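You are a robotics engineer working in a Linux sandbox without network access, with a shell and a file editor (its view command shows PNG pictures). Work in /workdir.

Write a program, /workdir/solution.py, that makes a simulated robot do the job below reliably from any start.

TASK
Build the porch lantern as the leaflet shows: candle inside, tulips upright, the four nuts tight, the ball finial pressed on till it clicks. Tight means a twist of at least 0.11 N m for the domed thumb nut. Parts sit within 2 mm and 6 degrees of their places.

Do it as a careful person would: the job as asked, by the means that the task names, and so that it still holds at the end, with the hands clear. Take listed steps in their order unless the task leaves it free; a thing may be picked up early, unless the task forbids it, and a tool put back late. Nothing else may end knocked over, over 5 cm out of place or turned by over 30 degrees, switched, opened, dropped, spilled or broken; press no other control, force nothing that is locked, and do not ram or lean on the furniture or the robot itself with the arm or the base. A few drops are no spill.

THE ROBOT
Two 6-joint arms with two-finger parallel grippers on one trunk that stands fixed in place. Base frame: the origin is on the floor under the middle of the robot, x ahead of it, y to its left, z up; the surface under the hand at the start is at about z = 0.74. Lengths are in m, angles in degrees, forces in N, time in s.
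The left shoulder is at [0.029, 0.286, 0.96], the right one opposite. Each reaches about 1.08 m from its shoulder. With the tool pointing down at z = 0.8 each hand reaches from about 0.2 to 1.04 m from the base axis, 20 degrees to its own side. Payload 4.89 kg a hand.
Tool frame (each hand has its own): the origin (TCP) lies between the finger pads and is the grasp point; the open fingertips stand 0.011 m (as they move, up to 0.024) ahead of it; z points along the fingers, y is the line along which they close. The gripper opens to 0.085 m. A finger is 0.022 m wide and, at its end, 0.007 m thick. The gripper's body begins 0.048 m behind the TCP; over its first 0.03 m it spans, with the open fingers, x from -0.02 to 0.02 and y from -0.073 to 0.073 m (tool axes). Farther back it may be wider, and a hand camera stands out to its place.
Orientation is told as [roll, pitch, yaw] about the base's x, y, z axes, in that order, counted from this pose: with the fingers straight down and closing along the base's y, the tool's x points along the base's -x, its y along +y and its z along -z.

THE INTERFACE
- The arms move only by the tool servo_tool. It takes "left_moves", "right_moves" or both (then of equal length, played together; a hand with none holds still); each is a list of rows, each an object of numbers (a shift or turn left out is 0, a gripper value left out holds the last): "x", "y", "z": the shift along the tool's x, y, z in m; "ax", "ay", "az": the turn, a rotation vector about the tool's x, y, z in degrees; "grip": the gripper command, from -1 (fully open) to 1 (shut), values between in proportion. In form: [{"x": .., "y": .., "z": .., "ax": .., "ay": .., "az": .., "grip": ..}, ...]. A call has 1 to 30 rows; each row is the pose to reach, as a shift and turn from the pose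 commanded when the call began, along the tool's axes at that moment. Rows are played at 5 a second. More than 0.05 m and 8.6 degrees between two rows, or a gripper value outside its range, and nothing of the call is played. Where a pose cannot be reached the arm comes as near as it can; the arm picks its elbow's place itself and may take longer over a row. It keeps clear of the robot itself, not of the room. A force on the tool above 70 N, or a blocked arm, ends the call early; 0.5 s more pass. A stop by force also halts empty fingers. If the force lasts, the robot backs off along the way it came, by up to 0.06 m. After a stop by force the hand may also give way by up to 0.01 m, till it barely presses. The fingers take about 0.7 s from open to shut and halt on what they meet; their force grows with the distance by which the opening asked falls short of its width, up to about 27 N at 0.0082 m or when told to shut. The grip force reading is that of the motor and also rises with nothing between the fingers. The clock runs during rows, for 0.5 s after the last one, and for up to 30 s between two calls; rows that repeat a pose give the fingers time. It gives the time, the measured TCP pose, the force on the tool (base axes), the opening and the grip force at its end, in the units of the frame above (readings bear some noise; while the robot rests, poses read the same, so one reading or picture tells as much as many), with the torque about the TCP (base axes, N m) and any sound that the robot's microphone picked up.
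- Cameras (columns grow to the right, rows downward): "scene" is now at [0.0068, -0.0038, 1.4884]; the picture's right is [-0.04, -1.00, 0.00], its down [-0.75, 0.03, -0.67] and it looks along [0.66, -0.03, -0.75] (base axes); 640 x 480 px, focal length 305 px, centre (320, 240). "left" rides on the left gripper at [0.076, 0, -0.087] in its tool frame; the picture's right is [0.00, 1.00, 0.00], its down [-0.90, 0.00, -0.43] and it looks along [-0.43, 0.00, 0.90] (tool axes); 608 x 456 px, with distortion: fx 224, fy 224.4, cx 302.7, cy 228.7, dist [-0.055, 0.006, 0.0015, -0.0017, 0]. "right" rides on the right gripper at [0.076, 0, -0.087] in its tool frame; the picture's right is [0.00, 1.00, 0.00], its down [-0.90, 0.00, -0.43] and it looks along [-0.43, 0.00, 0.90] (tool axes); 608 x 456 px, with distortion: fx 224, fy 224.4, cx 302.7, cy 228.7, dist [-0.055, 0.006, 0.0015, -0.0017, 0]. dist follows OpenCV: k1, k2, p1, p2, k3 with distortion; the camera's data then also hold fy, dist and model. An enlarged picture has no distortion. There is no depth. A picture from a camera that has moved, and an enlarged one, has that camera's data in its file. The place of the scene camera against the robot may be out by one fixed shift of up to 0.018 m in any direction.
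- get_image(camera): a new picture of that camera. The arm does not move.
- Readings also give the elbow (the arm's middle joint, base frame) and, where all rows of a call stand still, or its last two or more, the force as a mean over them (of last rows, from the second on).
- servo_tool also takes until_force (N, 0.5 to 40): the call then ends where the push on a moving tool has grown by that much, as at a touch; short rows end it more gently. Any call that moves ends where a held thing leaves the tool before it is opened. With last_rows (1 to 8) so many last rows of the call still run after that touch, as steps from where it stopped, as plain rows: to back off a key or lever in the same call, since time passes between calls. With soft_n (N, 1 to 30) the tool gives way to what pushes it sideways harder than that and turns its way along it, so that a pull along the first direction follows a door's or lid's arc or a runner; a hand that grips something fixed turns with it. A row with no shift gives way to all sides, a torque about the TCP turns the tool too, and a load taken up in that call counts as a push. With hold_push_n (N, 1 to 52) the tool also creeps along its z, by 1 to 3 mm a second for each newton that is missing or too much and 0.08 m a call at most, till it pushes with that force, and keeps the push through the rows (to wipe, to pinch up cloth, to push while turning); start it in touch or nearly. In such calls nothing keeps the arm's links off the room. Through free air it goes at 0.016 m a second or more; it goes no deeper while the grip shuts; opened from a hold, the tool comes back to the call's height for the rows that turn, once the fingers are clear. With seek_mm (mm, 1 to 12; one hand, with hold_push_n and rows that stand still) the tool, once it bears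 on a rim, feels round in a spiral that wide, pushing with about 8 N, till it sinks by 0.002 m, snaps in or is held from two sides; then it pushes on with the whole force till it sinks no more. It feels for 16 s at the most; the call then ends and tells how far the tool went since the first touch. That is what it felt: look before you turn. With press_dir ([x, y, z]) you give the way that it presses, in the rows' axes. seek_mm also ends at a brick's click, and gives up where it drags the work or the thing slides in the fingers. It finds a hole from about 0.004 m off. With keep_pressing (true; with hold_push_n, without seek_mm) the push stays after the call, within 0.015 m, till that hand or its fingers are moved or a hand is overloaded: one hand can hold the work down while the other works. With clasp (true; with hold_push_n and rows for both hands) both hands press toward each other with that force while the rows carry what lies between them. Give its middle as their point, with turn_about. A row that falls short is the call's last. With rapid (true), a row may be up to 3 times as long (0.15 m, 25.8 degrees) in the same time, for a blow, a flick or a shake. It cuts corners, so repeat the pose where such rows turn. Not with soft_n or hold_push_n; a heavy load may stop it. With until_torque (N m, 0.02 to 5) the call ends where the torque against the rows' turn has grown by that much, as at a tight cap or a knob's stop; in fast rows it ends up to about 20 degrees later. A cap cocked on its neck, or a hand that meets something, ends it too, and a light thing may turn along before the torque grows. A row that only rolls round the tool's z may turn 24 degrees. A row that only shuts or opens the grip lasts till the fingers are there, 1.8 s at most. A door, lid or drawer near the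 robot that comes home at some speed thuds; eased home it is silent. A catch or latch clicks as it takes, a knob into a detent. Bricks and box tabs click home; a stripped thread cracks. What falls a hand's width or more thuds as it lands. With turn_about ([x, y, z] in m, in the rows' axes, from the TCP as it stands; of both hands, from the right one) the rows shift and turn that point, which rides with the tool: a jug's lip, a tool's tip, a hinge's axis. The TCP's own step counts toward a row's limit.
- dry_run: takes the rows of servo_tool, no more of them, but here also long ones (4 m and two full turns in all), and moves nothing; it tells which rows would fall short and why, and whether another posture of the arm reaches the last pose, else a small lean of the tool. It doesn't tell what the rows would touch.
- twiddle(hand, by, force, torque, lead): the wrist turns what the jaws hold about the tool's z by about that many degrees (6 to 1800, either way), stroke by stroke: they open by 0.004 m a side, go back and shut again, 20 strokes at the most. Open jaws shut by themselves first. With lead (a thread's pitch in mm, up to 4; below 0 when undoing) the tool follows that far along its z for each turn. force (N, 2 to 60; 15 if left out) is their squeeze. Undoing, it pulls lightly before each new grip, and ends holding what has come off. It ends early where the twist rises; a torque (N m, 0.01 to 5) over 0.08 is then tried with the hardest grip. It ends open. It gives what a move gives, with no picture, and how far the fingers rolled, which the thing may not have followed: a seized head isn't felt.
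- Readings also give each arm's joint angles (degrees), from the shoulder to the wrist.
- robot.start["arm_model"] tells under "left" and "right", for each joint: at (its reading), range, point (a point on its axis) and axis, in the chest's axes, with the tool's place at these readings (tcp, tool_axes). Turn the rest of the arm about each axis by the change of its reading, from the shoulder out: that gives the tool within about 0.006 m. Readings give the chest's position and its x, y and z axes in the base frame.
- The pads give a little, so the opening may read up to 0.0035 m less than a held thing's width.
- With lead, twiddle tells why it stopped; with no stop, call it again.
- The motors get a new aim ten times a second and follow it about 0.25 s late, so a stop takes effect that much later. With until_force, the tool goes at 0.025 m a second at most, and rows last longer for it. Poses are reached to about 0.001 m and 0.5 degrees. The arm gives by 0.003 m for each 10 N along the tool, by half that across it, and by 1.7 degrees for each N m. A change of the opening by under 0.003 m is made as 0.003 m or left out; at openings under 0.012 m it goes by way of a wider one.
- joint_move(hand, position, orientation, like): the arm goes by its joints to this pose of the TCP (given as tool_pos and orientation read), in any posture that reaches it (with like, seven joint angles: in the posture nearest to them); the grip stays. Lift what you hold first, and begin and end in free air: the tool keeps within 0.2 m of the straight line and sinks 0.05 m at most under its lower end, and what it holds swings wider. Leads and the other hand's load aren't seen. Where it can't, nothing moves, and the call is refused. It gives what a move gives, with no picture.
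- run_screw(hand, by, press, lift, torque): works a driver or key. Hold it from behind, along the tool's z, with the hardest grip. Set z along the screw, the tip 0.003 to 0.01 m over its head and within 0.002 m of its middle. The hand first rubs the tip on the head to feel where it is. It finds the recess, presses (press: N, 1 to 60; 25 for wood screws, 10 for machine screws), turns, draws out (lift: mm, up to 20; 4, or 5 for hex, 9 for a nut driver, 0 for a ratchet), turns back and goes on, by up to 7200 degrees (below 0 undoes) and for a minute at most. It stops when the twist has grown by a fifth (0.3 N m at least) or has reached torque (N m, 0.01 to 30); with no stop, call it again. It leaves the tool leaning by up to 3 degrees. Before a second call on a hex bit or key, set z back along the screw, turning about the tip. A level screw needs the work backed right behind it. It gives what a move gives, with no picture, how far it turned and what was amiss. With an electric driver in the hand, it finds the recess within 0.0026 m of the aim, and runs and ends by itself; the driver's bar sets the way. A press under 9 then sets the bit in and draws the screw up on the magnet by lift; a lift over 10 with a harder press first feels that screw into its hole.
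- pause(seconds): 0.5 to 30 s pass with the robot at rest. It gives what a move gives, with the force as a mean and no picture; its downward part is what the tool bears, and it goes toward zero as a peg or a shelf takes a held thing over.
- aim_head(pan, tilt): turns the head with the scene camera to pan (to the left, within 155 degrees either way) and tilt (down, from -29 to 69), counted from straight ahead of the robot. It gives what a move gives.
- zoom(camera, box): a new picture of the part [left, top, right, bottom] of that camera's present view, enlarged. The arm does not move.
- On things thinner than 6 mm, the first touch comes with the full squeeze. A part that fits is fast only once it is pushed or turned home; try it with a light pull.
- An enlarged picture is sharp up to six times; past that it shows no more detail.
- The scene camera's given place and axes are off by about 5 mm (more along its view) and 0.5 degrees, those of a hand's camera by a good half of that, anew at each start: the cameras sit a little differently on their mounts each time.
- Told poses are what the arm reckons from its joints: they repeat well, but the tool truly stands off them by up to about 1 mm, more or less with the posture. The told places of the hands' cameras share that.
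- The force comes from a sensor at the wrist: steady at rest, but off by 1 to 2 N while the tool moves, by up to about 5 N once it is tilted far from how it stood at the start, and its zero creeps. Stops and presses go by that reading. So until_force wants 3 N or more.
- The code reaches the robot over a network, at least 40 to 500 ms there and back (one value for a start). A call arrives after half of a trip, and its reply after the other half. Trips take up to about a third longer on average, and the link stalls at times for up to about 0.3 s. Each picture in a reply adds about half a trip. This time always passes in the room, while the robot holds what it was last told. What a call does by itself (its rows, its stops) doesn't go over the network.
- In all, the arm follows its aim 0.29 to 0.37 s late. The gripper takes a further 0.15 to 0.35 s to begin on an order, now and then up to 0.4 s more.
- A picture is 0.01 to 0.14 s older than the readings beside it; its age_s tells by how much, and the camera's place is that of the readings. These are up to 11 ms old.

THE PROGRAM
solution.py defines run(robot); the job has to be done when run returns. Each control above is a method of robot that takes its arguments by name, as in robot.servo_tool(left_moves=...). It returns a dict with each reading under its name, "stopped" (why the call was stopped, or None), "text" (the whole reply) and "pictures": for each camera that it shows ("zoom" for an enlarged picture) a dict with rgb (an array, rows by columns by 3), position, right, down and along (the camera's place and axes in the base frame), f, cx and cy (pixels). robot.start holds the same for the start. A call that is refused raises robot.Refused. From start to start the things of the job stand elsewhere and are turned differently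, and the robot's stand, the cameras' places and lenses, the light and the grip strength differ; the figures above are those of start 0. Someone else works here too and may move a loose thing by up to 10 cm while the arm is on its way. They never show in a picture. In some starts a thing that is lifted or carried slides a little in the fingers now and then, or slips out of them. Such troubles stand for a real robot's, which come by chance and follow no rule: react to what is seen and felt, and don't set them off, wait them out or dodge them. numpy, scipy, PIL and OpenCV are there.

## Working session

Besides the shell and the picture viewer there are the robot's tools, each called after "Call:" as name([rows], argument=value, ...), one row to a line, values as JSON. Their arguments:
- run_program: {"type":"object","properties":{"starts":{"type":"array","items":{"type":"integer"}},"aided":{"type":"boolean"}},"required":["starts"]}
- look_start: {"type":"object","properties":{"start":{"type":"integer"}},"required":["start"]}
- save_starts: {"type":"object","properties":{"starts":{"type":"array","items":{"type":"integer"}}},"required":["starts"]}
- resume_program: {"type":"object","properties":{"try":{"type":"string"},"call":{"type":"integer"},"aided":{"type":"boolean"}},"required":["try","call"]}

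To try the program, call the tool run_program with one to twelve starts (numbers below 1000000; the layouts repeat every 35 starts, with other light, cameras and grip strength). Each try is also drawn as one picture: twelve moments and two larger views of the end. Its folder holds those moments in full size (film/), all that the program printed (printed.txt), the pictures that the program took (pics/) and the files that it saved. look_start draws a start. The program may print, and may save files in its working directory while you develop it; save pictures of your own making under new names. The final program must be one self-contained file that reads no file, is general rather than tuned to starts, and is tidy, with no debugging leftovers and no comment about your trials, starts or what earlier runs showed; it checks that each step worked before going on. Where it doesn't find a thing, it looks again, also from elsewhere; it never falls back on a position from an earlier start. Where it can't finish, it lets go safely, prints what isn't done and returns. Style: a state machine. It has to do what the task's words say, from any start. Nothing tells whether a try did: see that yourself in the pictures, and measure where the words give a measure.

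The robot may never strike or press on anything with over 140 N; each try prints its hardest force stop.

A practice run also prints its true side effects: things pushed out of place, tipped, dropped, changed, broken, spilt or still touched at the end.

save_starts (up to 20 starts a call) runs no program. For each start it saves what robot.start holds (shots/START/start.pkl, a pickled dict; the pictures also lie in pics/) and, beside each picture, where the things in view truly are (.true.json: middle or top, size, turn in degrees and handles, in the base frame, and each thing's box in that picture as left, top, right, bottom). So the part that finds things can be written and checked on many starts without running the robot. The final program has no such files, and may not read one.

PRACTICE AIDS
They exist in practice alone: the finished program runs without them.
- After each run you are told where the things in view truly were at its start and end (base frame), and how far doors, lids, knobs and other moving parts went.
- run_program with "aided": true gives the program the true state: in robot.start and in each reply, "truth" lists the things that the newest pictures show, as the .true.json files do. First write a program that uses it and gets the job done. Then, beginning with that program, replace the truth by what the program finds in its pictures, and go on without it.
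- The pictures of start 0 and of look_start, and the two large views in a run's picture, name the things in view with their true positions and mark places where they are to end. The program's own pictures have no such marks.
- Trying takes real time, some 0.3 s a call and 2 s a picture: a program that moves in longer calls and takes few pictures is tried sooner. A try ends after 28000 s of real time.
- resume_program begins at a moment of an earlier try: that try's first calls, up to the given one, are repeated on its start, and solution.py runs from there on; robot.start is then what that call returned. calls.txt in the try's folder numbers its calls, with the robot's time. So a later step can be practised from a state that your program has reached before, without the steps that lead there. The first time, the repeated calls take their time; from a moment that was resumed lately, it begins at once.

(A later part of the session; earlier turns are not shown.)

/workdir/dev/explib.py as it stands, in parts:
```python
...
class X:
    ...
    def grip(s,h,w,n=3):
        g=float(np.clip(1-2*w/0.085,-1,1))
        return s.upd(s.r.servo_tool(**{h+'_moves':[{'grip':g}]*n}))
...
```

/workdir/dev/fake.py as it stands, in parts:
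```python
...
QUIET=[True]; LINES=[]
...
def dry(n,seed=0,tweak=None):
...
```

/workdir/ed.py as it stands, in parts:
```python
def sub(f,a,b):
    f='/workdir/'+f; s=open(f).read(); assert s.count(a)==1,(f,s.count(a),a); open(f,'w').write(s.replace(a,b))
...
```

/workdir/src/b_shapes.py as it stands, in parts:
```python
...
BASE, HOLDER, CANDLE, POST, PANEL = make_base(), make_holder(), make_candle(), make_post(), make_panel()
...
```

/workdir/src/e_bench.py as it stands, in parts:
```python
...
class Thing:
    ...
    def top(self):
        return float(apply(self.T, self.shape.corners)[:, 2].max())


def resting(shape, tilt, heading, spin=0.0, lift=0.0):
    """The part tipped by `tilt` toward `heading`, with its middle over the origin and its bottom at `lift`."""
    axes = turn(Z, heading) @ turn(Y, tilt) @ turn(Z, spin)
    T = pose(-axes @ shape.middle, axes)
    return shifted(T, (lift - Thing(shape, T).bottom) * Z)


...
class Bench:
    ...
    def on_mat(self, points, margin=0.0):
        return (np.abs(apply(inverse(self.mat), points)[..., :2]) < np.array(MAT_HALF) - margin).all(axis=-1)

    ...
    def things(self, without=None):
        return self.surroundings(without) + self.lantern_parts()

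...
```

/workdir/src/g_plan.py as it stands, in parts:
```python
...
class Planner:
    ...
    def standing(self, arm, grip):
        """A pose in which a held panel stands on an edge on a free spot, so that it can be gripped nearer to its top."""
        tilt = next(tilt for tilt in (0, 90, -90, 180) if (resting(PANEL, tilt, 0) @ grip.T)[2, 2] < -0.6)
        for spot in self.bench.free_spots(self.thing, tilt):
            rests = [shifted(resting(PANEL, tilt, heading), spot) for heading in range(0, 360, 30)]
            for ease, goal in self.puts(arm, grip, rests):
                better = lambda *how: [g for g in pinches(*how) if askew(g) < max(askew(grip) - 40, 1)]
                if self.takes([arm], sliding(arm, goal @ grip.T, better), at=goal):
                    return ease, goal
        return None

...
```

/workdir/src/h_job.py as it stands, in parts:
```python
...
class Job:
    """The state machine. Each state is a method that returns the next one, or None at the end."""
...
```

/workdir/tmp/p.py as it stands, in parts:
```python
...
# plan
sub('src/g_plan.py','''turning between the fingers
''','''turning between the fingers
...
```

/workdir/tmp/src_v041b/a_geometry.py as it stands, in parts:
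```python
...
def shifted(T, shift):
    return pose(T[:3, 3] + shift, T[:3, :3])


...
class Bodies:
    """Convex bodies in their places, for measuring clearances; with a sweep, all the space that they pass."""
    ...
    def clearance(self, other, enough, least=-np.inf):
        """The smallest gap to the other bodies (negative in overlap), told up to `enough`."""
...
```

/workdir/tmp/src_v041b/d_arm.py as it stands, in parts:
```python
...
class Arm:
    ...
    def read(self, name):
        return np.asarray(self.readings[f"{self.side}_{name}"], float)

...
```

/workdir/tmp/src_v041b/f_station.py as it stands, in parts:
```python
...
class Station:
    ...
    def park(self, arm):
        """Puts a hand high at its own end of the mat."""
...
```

```bash
cd /workdir; cat src/f_station.py; cat dev/off.py; cat dev/y3.py; cat dev/devlib.py
```

```text
# ---------------------------------------------------------------- looking round

def around(thing, margin):
    """Points that frame a part with a margin."""
    corners = apply(thing.T, thing.shape.corners)
    return corners + margin * unit(corners - thing.middle)


class Station:
    """Both arms at the bench: they keep out of each other's way and keep track of what is there."""

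    def __init__(self, robot):
        self.readings = dict(robot.start)
        self.arms = [Arm(robot, self.readings, side) for side in ("left", "right")]
        self.bench = Bench()
        self.first_picture = robot.start["pictures"]["scene"]

    def other(self, arm):
        return self.arms[1 - self.arms.index(arm)]

    def obstacles(self, arm, without=None):
        return Bodies(self.bench.things(without) + self.bench.room() + self.other(arm).parts(self.other(arm).T))

    def travel(self, arm, goal):
        if not arm.travel(goal, self.obstacles(arm)):
            raise Trouble(f"no clear way for the {arm.side} arm")

    def try_travel(self, arm, goal):
        """Goes to a pose if there is room at it and a clear way to it."""
        obstacles = self.obstacles(arm)
        return not arm.shuns(goal) and arm.fits([goal], obstacles, 14.0) and arm.travel(goal, obstacles)

    def unbar(self):
        for arm in self.arms:
            arm.barred.clear()

    def park(self, arm):
        """Puts a hand high at its own end of the mat."""
        if arm.home is None:
            room, (_, middle, top) = Bodies(self.bench.room()), self.bench.mat[:3, 3]
            places = itertools.product((450, 400, 350, 300), (480, 560, 640), (330, 380))
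            poses = (pose((x, middle + arm.sign * aside, top + height), upright(0)) for aside, x, height in places)
            arm.home = next((T for T in poses if arm.fits([T], room, 40.0)), arm.T)
        if gap(arm.T, arm.home)[0] > 10:
            self.travel(arm, arm.home)

    def employ(self, arm):
        self.park(self.other(arm))
        return arm

    def nearer_first(self, point):
        return sorted(self.arms, key=lambda arm: -arm.sign * point[1])

    def find_mat(self):
        """Roughly finds the mat with the head's camera, and then the leaflet."""
        picture, bench, head = self.first_picture, self.bench, self.arms[0]
        for pan, tilt in ((0, 50), (-15, 45), (15, 45), (0, 35), (0, 62), (0, 48)):
            view = View(picture)
            rough = scan([view], MAT, [level(0, 0, 0, yaw) for yaw in range(-15, 16, 3)],
                         grid((250, 900), (-300, 300), 12) + (TABLE_GUESS + MAT_THICKNESS) * Z, 12, 3)
            best = best_of(fit([view], MAT, T, (30, 30, 0.1, 0.01, 0.01, 5), 20) for T in rough)
            if best.merit > 0.25:
                bench.mat = best.T
                return self.find_leaflet(view, lens_of(picture))
            head.call("aim_head", pan=pan, tilt=tilt)
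            picture = head.call("get_image", camera="scene")["pictures"]["scene"]
        raise Trouble("the mat is not in sight")

    def find_leaflet(self, view, lens):
        """Looks for it behind the mat: in the head's view, and again more closely with the arms out of the way."""
        bench, cast = self.bench, view.balance(self.bench.everywhere(10, -30))
        bench.find_leaflet([view])
        for arm in self.arms:
            self.park(arm)
        area = apply(bench.mat, [(x, y, z) for x, z in ((140, 0), (400, 290)) for y in (-380, 380)])
        bench.find_leaflet([View(zoom_on(self.arms[0], "scene", lens, view.T, area), cast=cast)])

    def overhead(self, arm, spot, half=(205, 150), height=290.0, yaws=(0, 40, -40, 90, -90)):
        """A picture of a patch of the bench from above; None if the hand can't get there."""
        for lean, yaw in itertools.product((0, 15, 30, -20), yaws):
            axes = arm.leaning(spot, upright(yaw_of(self.bench.mat) + yaw), lean)
            if self.try_travel(arm, pose(spot - axes @ (0.15 * height, 0, height), axes)):
                return arm.look(spot + rectangle(*half, 0) @ self.bench.mat[:3, :3].T)
        return None

    def find_base(self, arm):
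        bench = self.bench
        for offset in ((0, 0), (-40, 90), (-40, -90), (-40, 220), (-40, -220)):
            view = self.overhead(arm, apply(bench.mat, (*offset, 0)), (230, 200), 330.0)
            if view:
                arm.cast = view.balance(bench.everywhere(10, -30))
                note("cast", arm.side, 100 * arm.cast)
                places = bench.around(apply(bench.mat, (*offset, 0)), 200, 6)
                found = bench.search_base([view], places, 6)
                if found is not None:
                    bench.base = found
                    return view
        raise Trouble("the base is not in sight")

    def calibrate_camera(self, arm):
        """Measures how the camera sits on the hand, by looking at the base from all round."""
        bench = self.bench
        views = [self.find_base(self.employ(arm))]
        plate = apply(bench.base, (0, 0, 50))
        for yaw, tilt in ((0, 0), (-70, 25), (-140, 0), (-70, -20), (0, 25), (70, -20), (140, 0), (70, 25)):
            for share, lean, distance in itertools.product((1, 0), (0, 15, 30), (205, 250)):
                axes = arm.leaning(plate, upright(arm.sign * yaw) @ turn(Y, tilt * share), lean)
                if self.try_travel(arm, pose(plate - distance * axes[:, 2], axes)):
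                    views.append(arm.look(apply(bench.base, BASE.corners * (1.25, 1.25, 1.05))))
                    break
        correction, base = arm.correction, bench.base
        for _ in range(4):
            correction, base, seen = calibrate(views, BASE, base, correction)
        if seen < 5:
            raise Trouble(f"the {arm.side} camera could not be calibrated")
        arm.correction, arm.calibrated = correction, True
        note("calibrated", arm.side, desc(correction), desc(base), seen, len(views))
        bench.base = level(*base[:3, 3], yaw_of(base))
        bench.mat[2, 3] = bench.base[2, 3]

    def survey(self):
        """Finds the whole kit."""
        bench, views = self.bench, []
        for arm in self.arms:
            if not arm.calibrated:
                self.calibrate_camera(arm)
            for x, y in ((35, 95), (-25, 280)):
                views.append(self.overhead(self.employ(arm), apply(bench.mat, (x, arm.sign * y, 0)), (235, 150)))
        views = [view for view in views if view]
        bench.refine_mat(views)
        if bench.leaflet is not None:
            bench.refine_leaflet(views)
        for shape in KIT:
            places = bench.everywhere(step_for(shape), -15 if shape in (FRAME, PANEL, POST) else 80)
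            bench.search(views, shape, places)
        bench.surveyed = True

    def peer(self, arm, thing, unlike):
        """A close picture of a part, as free of cover as can be and from another side than `unlike`; or none."""
        points, screens, options = apply(thing.T, thing.shape.filling), self.bench.screens(thing), []
        for yaw, lean in itertools.product(range(-150, 151, 30), (0, 20, -20)):
            axes = arm.leaning(thing.middle, upright(yaw_of(self.bench.mat) + yaw), lean)
            distance = (self.bench.skyline() + 45 - thing.middle[2]) / -axes[2, 2]
            goal = pose(thing.middle - axes @ (-5, 0, distance), axes)
            eye = apply(goal @ arm.mount, np.zeros(3))
            worth = -6 * hidden_from(eye, points, screens).mean() + min(abs(wrap(yaw - unlike)), 80) / 80
            options.append((worth - abs(lean) / 30 - abs(wrap(yaw - unlike)) / 400 - abs(yaw) / 400, goal))
        for _, goal in sorted(options, key=lambda option: -option[0]):
            if self.try_travel(arm, goal):
                return [arm.look(around(thing, 25))]
        return []

    def overviews(self, spot, half, yaws):
        """Pictures of a patch of the bench with the hand turned different ways, by whichever arm gets there."""
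        for arm in self.nearer_first(spot):
            spread = [np.array(self.bench.mat[:3, :3] @ turn(Z, yaw) @ X) * 40 for yaw in yaws]
            views = [self.overhead(self.employ(arm), spot + aside, (half, half), yaws=(yaw, yaw + 40, yaw - 40))
                     for yaw, aside in zip(yaws, spread)]
            if any(views):
                return [view for view in views if view]
        return []

    def measure(self, views, thing):
        """Finds a loose part's exact pose, and returns the views that count: only the last if it has moved since."""
        best = self.bench.examine(views[-1:], thing)
        if len(views) > 1 and best.merit > PLAUSIBLE:
            both = self.bench.examine(views, thing)
            best, views = (both, views) if both.merit > best.merit - 0.15 else (best, views[-1:])
        note("measure", thing.shape.name, desc(best.T), best.score, best.colour, best.count)
        keep(views[-1:], [(thing.shape, best.T)], self.bench.screens(thing))
        if best.merit < PLAUSIBLE:
            self.bench.lose(thing)
            raise Trouble(f"the {thing.shape.name} is not where it was")
        thing.T = best.T
        return views

    def measure_held(self, arm, view=None):
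        """Finds how the part sits between the fingers: about as it was taken, unless it has slid down in them."""
        shape, screens = arm.held.shape, self.bench.screens()
        view = view or arm.look(around(Thing(shape, arm.T @ arm.held.T), 14))
        expected, pivot, axes = view.tool @ arm.taken, inverse(arm.taken)[:3, 3], view.tool[:3, :3]
        tight, wide = (0.5, 0.6, 0.4, 0.4, min(0.8, 35 / shape.radius), 0.6), (1.2, 0.6, 3, 0.6, 4, 0.6)
        firm = fit([view], shape, expected, tight, 2.0, screens, pivot, axes)
        slid = best_of(fit([view], shape, shifted(expected, -drop * Z), wide, 3.0, screens, pivot, axes)
                       for drop in range(-2, min(36, round(2 * shape.radius)), 4))
        best = slid if slid.merit > firm.merit + (0.06 if slid.T[2, 3] < firm.T[2, 3] else 0.2) else firm
        note("held", "SLID" if best is slid else "", desc(inverse(view.tool) @ best.T @ inverse(arm.taken)), best.score, best.colour, best.count, firm.merit, slid.merit)
        keep([view], [(shape, best.T)], screens)
        if best.merit < 0.3:
            raise Trouble(f"the {shape.name} is not in the hand as it was")
        arm.held.T = inverse(view.tool) @ best.T
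        if best is slid and gap(best.T, expected)[0] > 2.5:
            arm.taken = arm.held.T

    def measure_both(self, arm, mouth):
        """Finds the held part and the lantern from the same standpoint; `mouth` is where they are to meet."""
        bench, held = self.bench, Thing(arm.held.shape, arm.T @ arm.held.T)
        views = [arm.look(np.r_[around(held, 12), apply(bench.base, mouth) + circle(20, 0)]),
                 arm.look(around(Thing(bench.lantern(), bench.base), 10))]
        self.measure_held(arm, views[0])
        best = bench.fit_lantern(views, 4.0, [(held.shape.solids, arm.T @ arm.held.T, 1.0)])
        if best.score < 0.45:
            raise Trouble("the lantern is not where it was")
        bench.place_base(best.T, mouth)

    def find_lantern(self, arm, slot):
        """Brings the lantern's place up to date, after a part was put in a slot."""
        bench = self.bench
        view = arm.look(around(Thing(bench.lantern(), bench.base), 25))
        best = bench.fit_lantern([view], 5.0, [(slot.shape.solids, bench.base @ slot.T, 2.0)])
        if best.score < 0.45:
            best = Fit(bench.search_base([view], bench.around(bench.base[:3, 3], 60, 4), 4))
        if best.T is None:
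            raise Trouble("the lantern is not where it was")
        bench.place_base(best.T, slot.T[:3, 3])
        return view

    def measure_fitted(self, arm, slot):
        """Fits a part that was let go at its place."""
        bench, shape, view = self.bench, slot.shape, self.find_lantern(arm, slot)
        others, seat = [(solids, T, 0.0) for solids, T in bench.lantern_parts()], bench.base @ slot.T
        seated = fit([view], shape, seat, (1, 1, 1, 1, 1, 2), 3.0, others)
        raised = best_of(fit([view], shape, shifted(seat, lift * Z), (2, 2, 3, 3, 3, 3), 3.0, others)
                         for lift in (4, 8, 12, 16))
        best = raised if raised.merit > seated.merit + 0.1 else seated
        note("fitted", shape.name, desc(inverse(seat) @ best.T), best.score, best.colour, best.count, seated.merit, raised.merit)
        keep([view], [(shape, best.T)], others)
        return best
import sys,glob,pickle,os
sys.path.insert(0,'/workdir')
from mont import mont
for _f in sorted(glob.glob('/workdir/src/*.py'))+['/workdir/dev/devlib.py']: exec(compile(open(_f).read(),_f,'exec'))
def draw(view,items,scale=1,others=()):
    im=cv2.resize(view.rgb[:,:,::-1],None,fx=scale,fy=scale,interpolation=cv2.INTER_CUBIC).copy()
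    for sh,T in items:
        l,px,n=outline(view,sh,T,others)
        for p in px:
            q=(p+.5)*scale-.5; cv2.circle(im,(int(round(q[0]*16)),int(round(q[1]*16))),14,(255,0,255),-1,cv2.LINE_AA,4)
    return im
import json
def picture(run,call):
    d=f'/workdir/runs/{run}'
    calls=[int(l.split()[0]) for l in open(d+'/calls.txt') if 'zoom' in l]
    fs=sorted(glob.glob(d+'/pics/*_zoom.json'),key=lambda f:int(os.path.basename(f).split('_')[0])); f=fs[calls.index(call)-len(calls)]
    p=json.load(open(f)); p['rgb']=cv2.imread(f[:-4]+'png')[:,:,::-1]; return p
def ck(run,n): return load(glob.glob(f'/workdir/runs/{run}/ck{n:04d}_*')[0])[0]
def shot(run,call,arm,opening=None):
    v=View(picture(run,call),arm.correction,arm.offset); v.tool=v.told@inverse(arm.mount)
    v.blockers=[(fingers(round(arm.opening if opening is None else opening))+HAND[:1],v.tool,1.5)]; return v
def crop(view,items,point,half=40,scale=4,others=()):
    im=draw(view,items,scale,others); p=((view.project(point)[0]+.5)*scale).astype(int); h=half*scale
    return np.pad(im,((h,h),(h,h),(0,0)))[max(p[1],0):max(p[1],0)+2*h,max(p[0],0):max(p[0],0)+2*h]
"""dry run from the real surveys"""
exec(open("/workdir/dev/fake.py").read().split("if __name__")[0])
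import warnings,re; warnings.simplefilter('ignore')
def surveys():
    out={}
    for d in sorted(glob.glob('/workdir/runs/0*_start*')):
        r=int(os.path.basename(d)[:3]); n=int(d.split('start')[-1])
        cs=sorted(glob.glob(d+'/ck*_choose.pkl'))
        if r>=28 and cs and int(os.path.basename(cs[0])[2:6])<75: out[n%35]=cs[0]
    return out
SV=surveys()
class Stress(Job): pass
def layout(n,job,rng):
    j=load(SV[n])[0]; b=job.bench; o=j.bench
    b.mat,b.leaflet,b.base,b.fixtures,b.loose=o.mat,o.leaflet,o.base,o.fixtures,o.loose
    miss=[s.name for s in KIT if b.missing(s)]
    if miss: print('missing',miss)
_F=Fake.__init__
def _init(s,n): _F(s,n if os.path.exists(f'/workdir/shots/{n}') else 0); 
Fake.__init__=_init
def push(self):
    log('PUSHED'); self.plan.thing.T=self.plan.goal; self.arm.rise(50); return self.choose
Job.push=push
if sys.argv[1]=='list': print({k:v.split('/')[-2] for k,v in sorted(SV.items())})
else:
    if sys.argv[1]=='v': QUIET[0]=False; sys.argv.pop(1)
    for a in sys.argv[1:]: dry(int(a))
import warnings; warnings.simplefilter('ignore')
import pickle,time as _time,copyreg,io,base64,zlib,traceback
_SH={s.name:s for s in (BASE,HOLDER,CANDLE,POST,PANEL,FRAME,NUT,ROOF,FINIAL,MAT,LEAFLET)}
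class _P(pickle.Pickler):
    def persistent_id(self,o):
        if isinstance(o,Shape) and _SH.get(o.name) is o: return ('shape',o.name)
        if isinstance(o,list) and o and isinstance(o[0],Solid):
            for k,v in STANDS.items():
                if v is o: return ('stand',k.name)
        if o is _ROBOT[0] and o is not None: return ('robot',)
        if isinstance(o,type) and globals().get(o.__name__) is o: return ('cls',o.__name__)
        if isinstance(o,View): return ('view',{k:(v if k!='cache' else {}) for k,v in o.__dict__.items()})
        if isinstance(o,np.ndarray) and o.dtype==np.uint8 and o.ndim==3: return ('img',cv2.imencode('.jpg',o,[1,98,cv2.IMWRITE_JPEG_SAMPLING_FACTOR,cv2.IMWRITE_JPEG_SAMPLING_FACTOR_444])[1].tobytes() if _KEEP[0] else o.shape)
class _U(pickle.Unpickler):
    def persistent_load(self,p):
        if p[0]=='shape': return _SH[p[1]]
        if p[0]=='stand': return STANDS[_SH[p[1]]]
        if p[0]=='robot': return _ROBOT[0]
        if p[0]=='cls': return globals()[p[1]]
        if p[0]=='img': return cv2.imdecode(np.frombuffer(p[1],np.uint8),1) if isinstance(p[1],bytes) else np.zeros(p[1],np.uint8)
        if p[0]=='view':
            v=View.__new__(View); v.cast=np.zeros(3,np.float32); v.__dict__.update(p[1]); return v
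_ROBOT=[None]; _KEEP=[True]
def dump(o,name,images=True):
    _KEEP[0]=images
    with open(name,'wb') as f: _P(f).dump(o)
def load(name): return _U(open(name,'rb') if isinstance(name,str) else io.BytesIO(name)).load()
def desc(T): return np.r_[T[:3,3],Rotation.from_matrix(T[:3,:3]).as_euler('xyz',degrees=True)].round(2)
np.set_printoptions(precision=2,suppress=True,linewidth=200)
_LOG=[]
def note(*a,lead='  .'):
    text=' '.join([lead]+[str(round(float(x),2) if isinstance(x,float) else (tuple(round(float(v),2) for v in x) if isinstance(x,tuple) else x)) for x in a])
    if _ROBOT[0] is None: print(text); return
    with open('log.txt','a') as f: f.write(text+'\n')
def log(text):
    note(text,lead='#')
    if _ROBOT[0] is not None and not text.startswith(('found','fitted','the nut stands')): print(text[:150])
_N=[0]; _KEPT=[]
def keep(views,items,others=()):
    if _ROBOT[0] is None: return
    for v in views:
        im=v.rgb[:,:,::-1].copy()
        for sh,T in items:
            for p in outline(v,sh,T,others)[1]: cv2.circle(im,(int(round(p[0]*16)),int(round(p[1]*16))),12,(255,0,255),-1,cv2.LINE_AA,4)
        cv2.imwrite(f'k{_N[0]:03d}_{items[0][0].name}.jpg',im); dump((v,items,others),f'k{_N[0]:03d}.pkl'); _N[0]+=1
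class Counting:
    def __init__(s,r): s.r=r; s.start=r.start; s.Refused=r.Refused; s.n=0; s.last={}
    def __getattr__(s,name):
        f=getattr(s.r,name)
        def g(**k):
            s.n+=1; out=f(**k); s.last=out
            extra={k:v for k,v in out.items() if not k.startswith(('left','right','chest','head','text','truth','pictures','time','stopped','fingers rolled','strokes')) and 'times' not in k}
            if extra: note('EXTRA',name,extra)
            return out
        return g
def drive(robot,until=None,ckpt=None,patch=None):
    robot=Counting(robot); _ROBOT[0]=robot
    if ckpt:
        job,name,robot.n,_N[0]=load(zlib.decompress(base64.b64decode(ckpt))); state=getattr(job,name)
        if patch: patch(job)
    else: job=Job(robot); state=job.survey
    while state:
        note(f'[{robot.n} t={job.station.readings["time"]:.0f} k{_N[0]}] {state.__name__}',job.slot.shape.name if job.slot else '',job.plan.arm.side if job.plan else '',lead='')
        if state.__name__ in('choose','align','insert','tighten','run_down','press','set_down','recover'): 
            job.station.readings.pop('pictures',None); job.station.readings.pop('truth',None)
            dump((job,state.__name__,robot.n,_N[0]),f'ck{robot.n:04d}_{state.__name__}.pkl',False)
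        if until and until(job,state): break
        try: state=job.advance(state) if hasattr(job,'advance') else state()
        except Trouble as e: log(f'TROUBLE {e}'); break
    return job
def revive(robot):
    robot=Counting(robot); _ROBOT[0]=robot
    job,name,robot.n,_N[0]=load(zlib.decompress(base64.b64decode(CKPT))); return job
```

```bash
cd /workdir; cat dev/fake.py; ls runs | grep -E "^04[01]"; ls runs/040_start176 | head -50; cat runs/040_start176/printed.txt | tail -n 30
```

```text
"""Kinematic dry run of the whole state machine on saved layouts (no vision, no physics)."""
exec(open("/workdir/dev/off.py").read())
import time,random
NAMES={'lantern base':BASE,'candle holder':HOLDER,'battery candle':CANDLE,'grooved corner post':POST,'tulip panel':PANEL,'lantern top frame':FRAME,'lantern roof':ROOF,'domed thumb nut':NUT,'ball finial':FINIAL}
QUIET=[True]; LINES=[]
def note(*a,lead='  .'):
    t=' '.join([lead]+[str(x) for x in a]); LINES.append(t)
    if not QUIET[0]: print(t,flush=True)
def log(t): note(t,lead='#')
class Ref(Exception): pass
class Fake:
    Refused=Ref
    def __init__(s,n): s.start=pickle.load(open(f'/workdir/shots/{n}/start.pkl','rb')); s.rows=0; s.last={}
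def layout(n,job,rng):
    seen={}
    for c in ('scene','left','right'):
        for t in json.load(open(f'/workdir/shots/{n}/pics/000_{c}.true.json'))['things']: seen[(t['name'],tuple(t['centre']))]=t
    T=list(seen.values()); b=job.bench
    fr=[t for t in T if 'frame' in t['name']][0]
    F=level(fr['centre'][0]*1000,fr['centre'][1]*1000,749,fr['yaw']+90); b.mat=F@MATOFF; b.leaflet=b.mat@LEAFOFF
    for t in T:
        sh=NAMES.get(t['name']); c=np.array(t['centre'])*1000
        if sh is BASE: b.base=level(c[0],c[1],749,t['yaw'])
        elif sh in SMALL: b.add(sh,shifted(resting(sh,LYING.get(sh,90),t['yaw']+90),(*c[:2],b.floor(c))))
        elif sh: b.add(sh,level(c[0],c[1],761 if sh is FRAME else b.floor(c,-10),t['yaw']+(90*rng.integers(4) if sh is POST else 0)))
    for sh in KIT:
        while b.missing(sh)>0:
            p=apply(b.mat,(rng.uniform(-170,120),rng.uniform(-380,380),0)); p[2]=b.floor(p)
            P=shifted(resting(sh,LYING.get(sh,90) if sh in SMALL else 0,rng.uniform(0,360)),p)
            if Bodies([(sh.solids,P)]).clearance(Bodies(b.things()),30)>=18: b.add(sh,P)
_j=ck('024_start22',607) if glob.glob('/workdir/runs/024_start22/ck0607*') else load(sorted(glob.glob('/workdir/runs/024_start22/ck*'))[0])[0]
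_j=load(sorted(glob.glob('/workdir/runs/024_start22/ck*'))[0])[0]
MATOFF=inverse(level(670,255,749,0))@_j.bench.mat; MATOFF[2,3]=0; LEAFOFF=inverse(_j.bench.mat)@_j.bench.leaflet
def play(self,poses,opening=None,**o):
    poses=list(poses); T=self.T; stop=None
    for P in poses:
        d,a=gap(T,P)
        if d>50 or a>8.6: raise Trouble(f'ROW TOO LONG {d:.0f} {a:.1f}')
        s=self.chain.solve(P)
        if s is None or not self.chain.allows(s[0],0): note('UNREACHABLE ROW',desc(P),lead='#'); break
        T=P; self.robot.rows+=1
    if o.get('until_force') and self.held and JOB[0].plan.slot:
        j=JOB[0]; floor=j.over_seat({NUT:6,FINIAL:0 if o['until_force']>20 else 5}.get(j.slot.shape,0))
        if T[2,3]<floor[2,3]: T=floor; stop='force'
        if o['until_force']>20: self.heard='snap'
    if NOISE[0] is not None: T=pose(T[:3,3]+NOISE[0].normal(0,.2,3),turn(NOISE[0].normal(0,.12,3))@T[:3,:3])
    s=self.chain.solve(T)
    if s: self.readings[self.side+'_joint angles']=np.insert(s[0],2,0)
    self.readings[self.side+'_tool_pos']=T[:3,3]/1000
    self.readings[self.side+'_orientation']=Rotation.from_matrix(T[:3,:3]@DOWN.T).as_euler('xyz',degrees=True)
    if opening is not None: self.readings[self.side+'_opening']=(opening or JOB[0].plan.grip.width)/1000
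    return stop
JOB=[None]; NOISE=[None]
Arm.play=play; Arm.look=lambda s,p:type('V',(),{'blockers':[],'balance':lambda s,p:np.zeros(3,np.float32)})()
Station.measure=lambda s,v,t:v
Station.measure_held=Station.measure_both=Station.find_lantern=lambda *a:None
Station.measure_fitted=lambda s,arm,slot:Fit(s.bench.base@slot.T,1,99,1)
Bench.verify=lambda *a:None
Job.twist=lambda *a,**k:True
Job.strain=lambda *a,**k:0.14
def calibrate(views,shape,guess,c):
    if len(views)<6: note('FEW CAL VIEWS',len(views),lead='#')
    return c,guess,len(views)
Bench.search_base=lambda s,*a:s.base
Bench.refine_mat=Bench.refine_leaflet=Bench.search=lambda *a:None
Station.find_mat=lambda s:None
def dry(n,seed=0,tweak=None):
    r=Fake(n); job=JOB[0]=Job(r); rng=np.random.default_rng(seed); LINES.clear(); layout(n,job,rng)
    if tweak: tweak(job,rng)
    state=job.survey; t=time.time(); grasps=0
    while state:
        note(f'[{r.rows}] {state.__name__}',job.slot.shape.name if job.slot else '',job.plan.arm.side if job.plan else '',lead='')
        grasps+=state.__name__=='grasp'
        if grasps>70: log('LOOP'); break
        state=job.advance(state)
    bad=[l for l in LINES if l.startswith('#') and 'fitted' not in l and 'stands' not in l or 'SHORT' in l or ('] leave' in l and 'nut' not in l and 'finial' not in l)]
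    print(n,seed,'base',desc(job.bench.base)[[0,1,5]].round(),'rows',r.rows,'grasps',grasps,f'{time.time()-t:.0f}s',*[b[:110] for b in bad[:6]+bad[6:][-1:]],sep=' | ',flush=True)
    return job
if __name__=='__main__':
    import warnings; warnings.simplefilter('ignore')
    if sys.argv[1]=='v': QUIET[0]=False; sys.argv.pop(1)
    for a in sys.argv[1:]: dry(*map(int,a.split(':')))
040_start175
040_start176
040_start178
040_start179
040_start180
040_start181
040_start182
040_start183
040_start184
040_start206
041_start150
041_start151
041_start153
041_start156
041_start158
041_start159
041_start162
041_start163
041_start164
041_start166
calls.txt
film
film.png
pics
printed.txt
solution.py
fitted a holder
fitted a candle
fitted a post
fitted a post
fitted a post
fitted a post
fitted a panel
carry: the right arm stopped in row 6 (right hand): the held thing left the tool; the commanded pose is now the measured one
fitted a panel
fitted a panel
choose: no way to take a panel
choose: no way to take a panel
choose: no way to take a panel
choose: no way to take a panel
choose: no way to take a panel
choose: no way to take a panel
choose: no way to take a panel
choose: no way to take a panel
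choose: no way to take a panel
choose: no way to take a panel
choose: no way to take a panel
choose: no way to take a panel
choose: no way to take a panel
not done: panel, frame, nut, nut, nut, nut, roof, finial
```

```bash
cd /workdir; cat src/a_geometry.py | head -170; grep -n "def make_panel" -A28 src/b_shapes.py; cat tidy.py
```

```text
# ---------------------------------------------------------------- geometry (mm, degrees)

X, Y, Z = np.eye(3)


def turn(axis, angle=1.0):
    """Rotation matrix for a turn about an axis, by the angle times the axis' length."""
    return cv2.Rodrigues(np.radians(np.asarray(axis, float) * angle))[0]


def pose(place=(0, 0, 0), axes=None):
    out = np.eye(4)
    out[:3, 3] = place
    if axes is not None:
        out[:3, :3] = axes
    return out


def level(x, y, z, yaw=0.0):
    return pose((x, y, z), turn(Z, yaw))


def inverse(T):
    return pose(-T[:3, :3].T @ T[:3, 3], T[:3, :3].T)


def apply(T, points):
    return np.asarray(points, float) @ T[:3, :3].T + T[:3, 3]


def shifted(T, shift):
    return pose(T[:3, 3] + shift, T[:3, :3])


def moved(T, x=0.0, y=0.0, z=0.0):
    """The pose shifted along its own axes."""
    return T @ pose((x, y, z))


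def unit(v):
    v = np.asarray(v, float)
    return v / np.sqrt((v * v).sum(axis=-1, keepdims=True) + 1e-24)


def norm(v):
    return math.hypot(*v)


def cross(a, b):
    return np.array([a[1] * b[2] - a[2] * b[1], a[2] * b[0] - a[0] * b[2], a[0] * b[1] - a[1] * b[0]], float)


def rotvec(R):
    return Rotation.from_matrix(R).as_rotvec(degrees=True)


def angle_between(a, b):
    return math.degrees(math.atan2(norm(cross(a, b)), np.dot(a, b)))


def signed_angle(a, b, axis):
    """The turn about a unit axis that brings a in line with b."""
    return math.degrees(math.atan2(cross(a, b) @ axis, a @ b - (a @ axis) * (b @ axis)))


def yaw_of(T):
    return float(np.degrees(np.arctan2(T[1, 0], T[0, 0])))


def wrap(angle, period=360.0):
    return (angle + period / 2) % period - period / 2


def swing(a, b):
    """The smallest rotation that takes direction a to direction b."""
    axis = cross(a, b)
    if norm(axis) < 1e-9:
        axis = cross(a, X if abs(unit(a)[0]) < 0.9 else Y)
    return turn(axis, angle_between(a, b) / norm(axis))


def blend(A, B, share):
    step = rotvec(B[:3, :3] @ A[:3, :3].T)
    return pose(A[:3, 3] + share * (B[:3, 3] - A[:3, 3]), turn(step, share) @ A[:3, :3])


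def gap(A, B):
    """Distance and angle between two poses."""
    return norm(A[:3, 3] - B[:3, 3]), norm(rotvec(A[:3, :3].T @ B[:3, :3]))


def rectangle(hx, hy, z, centre=(0, 0)):
    return np.array([(centre[0] + sx * hx, centre[1] + sy * hy, z)
                     for sx, sy in ((1, 1), (-1, 1), (-1, -1), (1, -1))], float)


def circle(r, z, centre=(0, 0), count=16):
    a = np.arange(count) * 2 * np.pi / count
    return np.c_[centre[0] + r * np.cos(a), centre[1] + r * np.sin(a), np.full(count, float(z))]


class Solid:
    """A convex body."""

    def __init__(self, corners):
        self.corners = np.asarray(corners, float)
        planes = ConvexHull(self.corners).equations
        self.planes = planes[np.unique(planes.round(5), axis=0, return_index=True)[1]]

    def distance(self, points):
        """Distance of points from the body: exact over its faces, too small near its edges."""
        return (points @ self.planes[:, :3].T + self.planes[:, 3]).max(axis=-1)

    def hides(self, points, eye, grow):
        """Which points the body, grown by a margin, hides from the eye."""
        start = points @ self.planes[:, :3].T + self.planes[:, 3] - grow
        slope = (eye - points) @ self.planes[:, :3].T
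        slope[np.abs(slope) < 1e-9] = 1e-9
        meet = -start / slope
        enter = np.where(slope < 0, meet, 0).max(axis=1)
        leave = np.where(slope > 0, meet, 1).min(axis=1)
        return np.maximum(enter, 0) < np.minimum(leave, 1)


def box(xs, ys, zs):
    return Solid([(x, y, z) for x in xs for y in ys for z in zs])


class Bodies:
    """Convex bodies in their places, for measuring clearances; with a sweep, all the space that they pass."""

    def __init__(self, placed, sweep=None):
        self.items = [(apply(T, s.corners), s.planes[:, :3] @ T[:3, :3].T, T[:3, :3].T)
                      for solids, T in placed for s in solids]
        if sweep is not None:
            self.items = [(np.concatenate([corners, corners + sweep]), faces, np.concatenate([axes, [unit(sweep)]]))
                          for corners, faces, axes in self.items]
        self.low = np.array([c.min(axis=0) for c, _, _ in self.items]).reshape(-1, 3)
        self.high = np.array([c.max(axis=0) for c, _, _ in self.items]).reshape(-1, 3)

    def clearance(self, other, enough, least=-np.inf):
        """The smallest gap to the other bodies (negative in overlap), told up to `enough`."""
        rough = np.maximum(self.low[:, None] - other.high, other.low - self.high[:, None]).max(axis=2)
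        best = enough
        for flat in np.argsort(rough, axis=None):
            i, j = divmod(flat, len(other.items))
            if rough[i, j] >= best or best < least:
                break
            (a, a_faces, a_axes), (b, b_faces, b_axes) = self.items[i], other.items[j]
            p, q = a_axes[:, None], np.concatenate([b_axes, a_axes[3:]])
            across = (p[..., (1, 2, 0)] * q[:, (2, 0, 1)] - p[..., (2, 0, 1)] * q[:, (1, 2, 0)]).reshape(-1, 3)
            across = across[(across * across).sum(axis=1) > 0.002]
            axes = np.concatenate([a_faces, b_faces, unit(across), [unit(a.mean(axis=0) - b.mean(axis=0))]]).T
            on_a, on_b = a @ axes, b @ axes
            apart = np.maximum(on_a.min(axis=0) - on_b.max(axis=0), on_b.min(axis=0) - on_a.max(axis=0))
            best = min(best, max(apart.max(), rough[i, j]))
        return best

145:def make_panel():
146-    """Its faces look along y."""
147-    s = Shape("panel", "wood", 180)
148-    s.loop(rectangle(43.5, 2.6, PANEL_HEIGHT), 3)
149-    s.loop(rectangle(43.5, 2.6, 0), 6)
150-    s.struts(rectangle(43.5, 2.6, 0), rectangle(43.5, 2.6, PANEL_HEIGHT), 7)
151-    s.solids.append(box((-43.5, 43.5), (-2.6, 2.6), (0, PANEL_HEIGHT)))
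152-    return s
153-
154-
155-def make_frame():
156-    s = Shape("frame", "wood", 90)
157-    s.loop(rectangle(66.85, 66.85, FRAME_THICKNESS), 5)
158-    s.loop(rectangle(32, 32, FRAME_THICKNESS), 5)
159-    s.loop(rectangle(67, 67, 0), 10)
160-    s.loop(rectangle(32, 32, 0), 10)
161-    for rod in RODS:
162-        s.ring(3.2, FRAME_THICKNESS, 10, rod)
163-    for side in ((32, 67), (-67, -32)):
164-        s.solids += [box(side, (-67, 67), (0, FRAME_THICKNESS)), box((-67, 67), side, (0, FRAME_THICKNESS))]
165-    return s
166-
167-
168-def make_nut():
169-    s = Shape("nut", "brass", 0, shade=0.25)
170-    s.ring(8.1, 0, 32)
171-    s.ring(8.1, 14.5, 16)
172-    s.ring(5.9, 18.9, 28)
173-    s.drum(8.1, 0, 8.1, 14.5, 12)
"joins src into the final solution.py without the development notes"
import glob,re,ast,builtins,collections
parts=[open(f).read().strip('\n') for f in sorted(glob.glob('/workdir/src/*.py'))]
s='\n\n\n'.join(parts)+'\n'
s=''.join(l for l in s.splitlines(True) if not re.match(r'\s*(note|keep)\(',l))
s=s.replace('def log(text):\n    print(text)\n\n\n','')
s=re.sub(r'(?<![\w.])log\(','print(',s)
open('/workdir/solution.py','w').write(s)
tree=ast.parse(s)
loads=collections.Counter(n.id for n in ast.walk(tree) if isinstance(n,ast.Name) and isinstance(n.ctx,ast.Load))
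attrs=collections.Counter(n.attr for n in ast.walk(tree) if isinstance(n,ast.Attribute) and isinstance(n.ctx,ast.Load))
stores={n.id for n in ast.walk(tree) if isinstance(n,ast.Name) and isinstance(n.ctx,ast.Store)}
stores|={n.name for n in ast.walk(tree) if isinstance(n,(ast.FunctionDef,ast.ClassDef))}|{n.arg for n in ast.walk(tree) if isinstance(n,ast.arg)}
stores|={(a.asname or a.name) for n in ast.walk(tree) if isinstance(n,(ast.Import,ast.ImportFrom)) for a in n.names}|{n.name for n in ast.walk(tree) if isinstance(n,ast.ExceptHandler) and n.name}
print('undefined',[n for n in loads if n not in stores and not hasattr(builtins,n)])
print('unused',[n for n in stores if not loads[n] and not attrs[n]])
print('unused attrs',{n.attr for n in ast.walk(tree) if isinstance(n,ast.Attribute) and isinstance(n.ctx,ast.Store) and not attrs[n.attr]})
for f in ast.walk(tree):
    if isinstance(f,ast.FunctionDef):
        l={n.id for n in ast.walk(f) if isinstance(n,ast.Name) and isinstance(n.ctx,ast.Load)}
        st={n.id for n in ast.walk(f) if isinstance(n,ast.Name) and isinstance(n.ctx,ast.Store)}|{n.arg for n in ast.walk(f) if isinstance(n,ast.arg)}
        if st-l-{'_','self'}: print('unused in',f.name,st-l-{'_','self'})
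print(len(s.splitlines()),'lines; long:',[i+1 for i,l in enumerate(s.splitlines()) if len(l)>120])
```

```bash
cd /workdir; python3 - <<'P'
from ed import sub
sub('src/g_plan.py','''        """A pose in which a held panel stands on an edge on a free spot, so that it can be gripped nearer to its top."""
        tilt = next(tilt for tilt in (0, 90, -90, 180) if (resting(PANEL, tilt, 0) @ grip.T)[2, 2] < -0.6)
''','''        """A pose in which a held panel stands on an edge on a free spot, to be gripped nearer to its top."""
        tilt = min((0, 90, -90, 180), key=lambda tilt: (resting(PANEL, tilt, 0) @ grip.T)[2, 2] + abs(tilt) / 900)
''')
P
cat > dev/p1.py <<'P'
"""dry run with a fallen panel"""
import sys
_argv=sys.argv[:]; sys.argv=['x','list']
import io,contextlib
with contextlib.redirect_stdout(io.StringIO()): exec(open("/workdir/dev/y3.py").read())
sys.argv=_argv
_order=leaflet_order
def leaflet_order(): return _order()[3:4]
Job.clearing=lambda s:False
def tweak(kind):
    def f(job,rng):
        b=job.bench
        for step in _order()[:3]:
            for slot in step:
                t=[t for t in b.loose if t.shape is slot.shape][0]; b.loose.remove(t); b.fitted.append(Thing(slot.shape,slot.T))
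        ps=[t for t in b.loose if t.shape is PANEL]; racks=[t.T for t in ps]
        n=int(rng.integers(1,4))
        slots=job.steps[0]
        for t in ps[:n]:
            b.loose.remove(t); s=slots.pop(int(rng.integers(len(slots)))); b.fitted.append(Thing(PANEL,s.T))
        b.loose.remove(ps[-1])
        obst=Bodies(b.things())
        for _ in range(4000):
            c=racks[int(rng.integers(4))][:3,3]+np.r_[rng.normal(0,35,2),0]
            if kind=='flat': P=resting(PANEL,90,rng.uniform(0,360),90,15.6)
            elif kind=='ramp': P=resting(PANEL,rng.choice([-1,1])*rng.uniform(72,82)%180,rng.uniform(0,360),90)
            elif kind=='side': P=resting(PANEL,90,rng.uniform(0,360),rng.uniform(68,80))
            elif kind=='steep': P=resting(PANEL,rng.choice([1,-1])*rng.uniform(20,60)%180,rng.uniform(0,360),90)
            elif kind=='sidesteep': P=resting(PANEL,90,rng.uniform(0,360),rng.uniform(10,50))
            elif kind=='mat': P=resting(PANEL,90,rng.uniform(0,360),90); c=c+np.r_[rng.normal(0,90,2),0]
            P=shifted(P,c)
            d=Bodies([(PANEL.solids,P)]).clearance(obst,5)
            if (0<=d<1 or kind=='mat' and d>0) and b.on_mat(c,40): break
        else: print('no pose')
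        b.loose.append(Thing(PANEL,P)); b.surveyed=True
        for a in job.station.arms: a.calibrated=True
        job.station.survey=lambda:[job.station.park(a) for a in job.station.arms]
    return f
if sys.argv[1]=='v': QUIET[0]=False; sys.argv.pop(1)
kind=sys.argv[1]
for a in sys.argv[2:]:
    n,seed=map(int,a.split(':')); print(kind,end=' '); dry(n,seed,tweak(kind))
P
pkill -f y9.py; cat tmp/a0.txt tmp/a1.txt | grep -c "is built"; cat tmp/a0.txt tmp/a1.txt | grep -vc "is built"; cd dev; OMP_NUM_THREADS=1 timeout 500 python3 p1.py v flat 3:0 2>&1 | cut -c1-220 | tail -n 60; nproc
```

```text
29
0
flat  [0] survey  
 [25] choose  
 [25] locate panel right
 [42] approach panel right
  . plan stage [ -23.92   13.24  123.94 -140.      0.   -180.  ] [ 503.35 -160.34  779.79  130.      0.   -121.41] -85.50033818260523
 [72] grasp panel right
  . free [ 0.  0.  0. -0.  0.  0.]
  . grasp 0.0 5.2 5.2 [0. 0. 0.] [  0.    70.14 -15.3    0.     0.    -0.  ]
 [105] lift panel right
 [109] set_down panel right
  . down -12.0 [0. 0. 0.]
 [159] leave panel right
 [159] regrip panel right
 [174] lift panel right
 [178] carry panel right
 [201] align panel right
  . align 0.0 6.957195540098428e-16 47.79999999999997
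 [207] insert panel right
  . lower False 105.0 [0. 0. 0.] [0. 0. 0.]
  . lower True 0.0 [0. 0. 0.] [0. 0. 0.]
 [246] release panel right
 [255] check panel right
# fitted a panel
 [255] choose panel right
 [255] finish panel right
 [279] report panel right
# the lantern is built
3 | 0 | base | [474.  73.   1.] | rows | 279 | grasps | 1 | 2s |  [159] leave panel right | # the lantern is built
2
```

```bash
cd /workdir/dev; export OMP_NUM_THREADS=1; (for k in flat ramp side; do timeout 170 python3 p1.py $k 1:1 3:2 5:3 7:4 9:5 11:6 13:7 19:8; done > ../tmp/a0.txt 2>&1) & (for k in steep sidesteep mat; do timeout 170 python3 p1.py $k 1:1 3:2 5:3 7:4 9:5 11:6 13:7 19:8; done > ../tmp/a1.txt 2>&1); wait; cat ../tmp/a0.txt ../tmp/a1.txt | sed 's/| base.*| grasps//' | cut -c1-200
```

```text
flat 1 | 1  | 2 | 4s |  [168] leave panel right |  [247] leave panel right | # the lantern is built
flat 3 | 2  | 0 | 9s | # choose: no way to take a panel | # not done: panel
flat 5 | 3  | 1 | 3s |  [157] leave panel right |  [238] leave panel right | # the lantern is built
flat 7 | 4  | 1 | 3s |  [156] leave panel right | # the lantern is built
flat 9 | 5  | 1 | 4s |  [163] leave panel right |  [240] leave panel right | # the lantern is built
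flat 11 | 6  | 2 | 3s |  [170] leave panel right | # the lantern is built
flat 13 | 7  | 1 | 2s |  [153] leave panel right | # the lantern is built
flat 19 | 8  | 1 | 4s |  [159] leave panel right |  [238] leave panel right |  [322] leave panel right | # the lantern is built
ramp 1 | 1  | 2 | 4s |  [184] leave panel right |  [261] leave panel right | # the lantern is built
ramp 3 | 2  | 1 | 3s |  [156] leave panel right | # the lantern is built
ramp 5 | 3  | 1 | 3s |  [160] leave panel right |  [235] leave panel right | # the lantern is built
ramp 7 | 4  | 1 | 3s |  [162] leave panel right | # the lantern is built
ramp 9 | 5  | 1 | 3s |  [161] leave panel right | # the lantern is built
ramp 11 | 6  | 2 | 4s |  [163] leave panel right |  [241] leave panel right | # the lantern is built
ramp 13 | 7  | 2 | 16s |  [160] leave panel right |  [210] leave panel right |  [260] leave panel right |  [310] leave panel right |  [360] leave panel right |  [410] leave panel right | # not done: p
ramp 19 | 8  | 1 | 3s |  [163] leave panel right |  [251] leave panel right | # the lantern is built
side 1 | 1  | 2 | 4s |  [157] leave panel right |  [245] leave panel right | # the lantern is built
side 3 | 2  | 1 | 3s |  [151] leave panel right |  [228] leave panel right | # the lantern is built
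side 5 | 3  | 1 | 2s |  [167] leave panel right | # the lantern is built
side 7 | 4  | 1 | 3s |  [170] leave panel right |  [245] leave panel right | # the lantern is built
side 9 | 5  | 1 | 2s |  [165] leave panel right | # the lantern is built
side 11 | 6  | 2 | 4s |  [170] leave panel right |  [246] leave panel right | # the lantern is built
side 13 | 7  | 2 | 16s |  [147] leave panel right |  [197] leave panel right |  [247] leave panel right |  [297] leave panel right |  [347] leave panel right |  [397] leave panel right | # not done: p
side 19 | 8  | 1 | 3s |  [150] leave panel right |  [238] leave panel right | # the lantern is built
steep 1 | 1  | 2 | 4s |  [152] leave panel right | # the lantern is built
steep 3 | 2  | 1 | 3s |  [159] leave panel right |  [242] leave panel right | # the lantern is built
steep 5 | 3  | 1 | 2s |  [144] leave panel right | # the lantern is built
steep 7 | 4  | 1 | 3s |  [169] leave panel right |  [260] leave panel right | # the lantern is built
steep 9 | 5  | 1 | 2s |  [148] leave panel right | # the lantern is built
steep 11 | 6  | 2 | 5s |  [148] leave panel right |  [231] leave panel right |  [321] leave panel right | # the lantern is built
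steep 13 | 7  | 1 | 3s |  [145] leave panel right |  [235] leave panel right | # the lantern is built
steep 19 | 8  | 1 | 4s |  [154] leave panel right | # the lantern is built
sidesteep 1 | 1  | 2 | 4s |  [167] leave panel right | # the lantern is built
sidesteep 3 | 2  | 1 | 2s |  [155] leave panel right | # the lantern is built
sidesteep 5 | 3  | 1 | 3s |  [145] leave panel right |  [220] leave panel right | # the lantern is built
sidesteep 7 | 4  | 1 | 2s |  [147] leave panel right |  [222] leave panel right | # the lantern is built
sidesteep 9 | 5  | 1 | 3s |  [146] leave panel right |  [223] leave panel right | # the lantern is built
sidesteep 11 | 6  | 2 | 3s |  [139] leave panel right |  [217] leave panel right | # the lantern is built
sidesteep 13 | 7  | 1 | 3s |  [146] leave panel right |  [223] leave panel right | # the lantern is built
sidesteep 19 | 8  | 1 | 3s |  [144] leave panel right |  [221] leave panel right | # the lantern is built
mat 1 | 1  | 1 | 10s | # choose: no way to take a panel | # not done: panel
mat 3 | 2  | 0 | 9s | # choose: no way to take a panel | # not done: panel
mat 5 | 3  | 0 | 8s | # choose: no way to take a panel | # not done: panel
mat 7 | 4  | 0 | 8s | # choose: no way to take a panel | # not done: panel
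mat 9 | 5  | 0 | 9s | # choose: no way to take a panel | # not done: panel
mat 11 | 6  | 1 | 9s | # choose: no way to take a panel | # not done: panel
mat 13 | 7  | 0 | 10s | # choose: no way to take a panel | # not done: panel
mat 19 | 8  | 0 | 9s | # choose: no way to take a panel | # not done: panel
```

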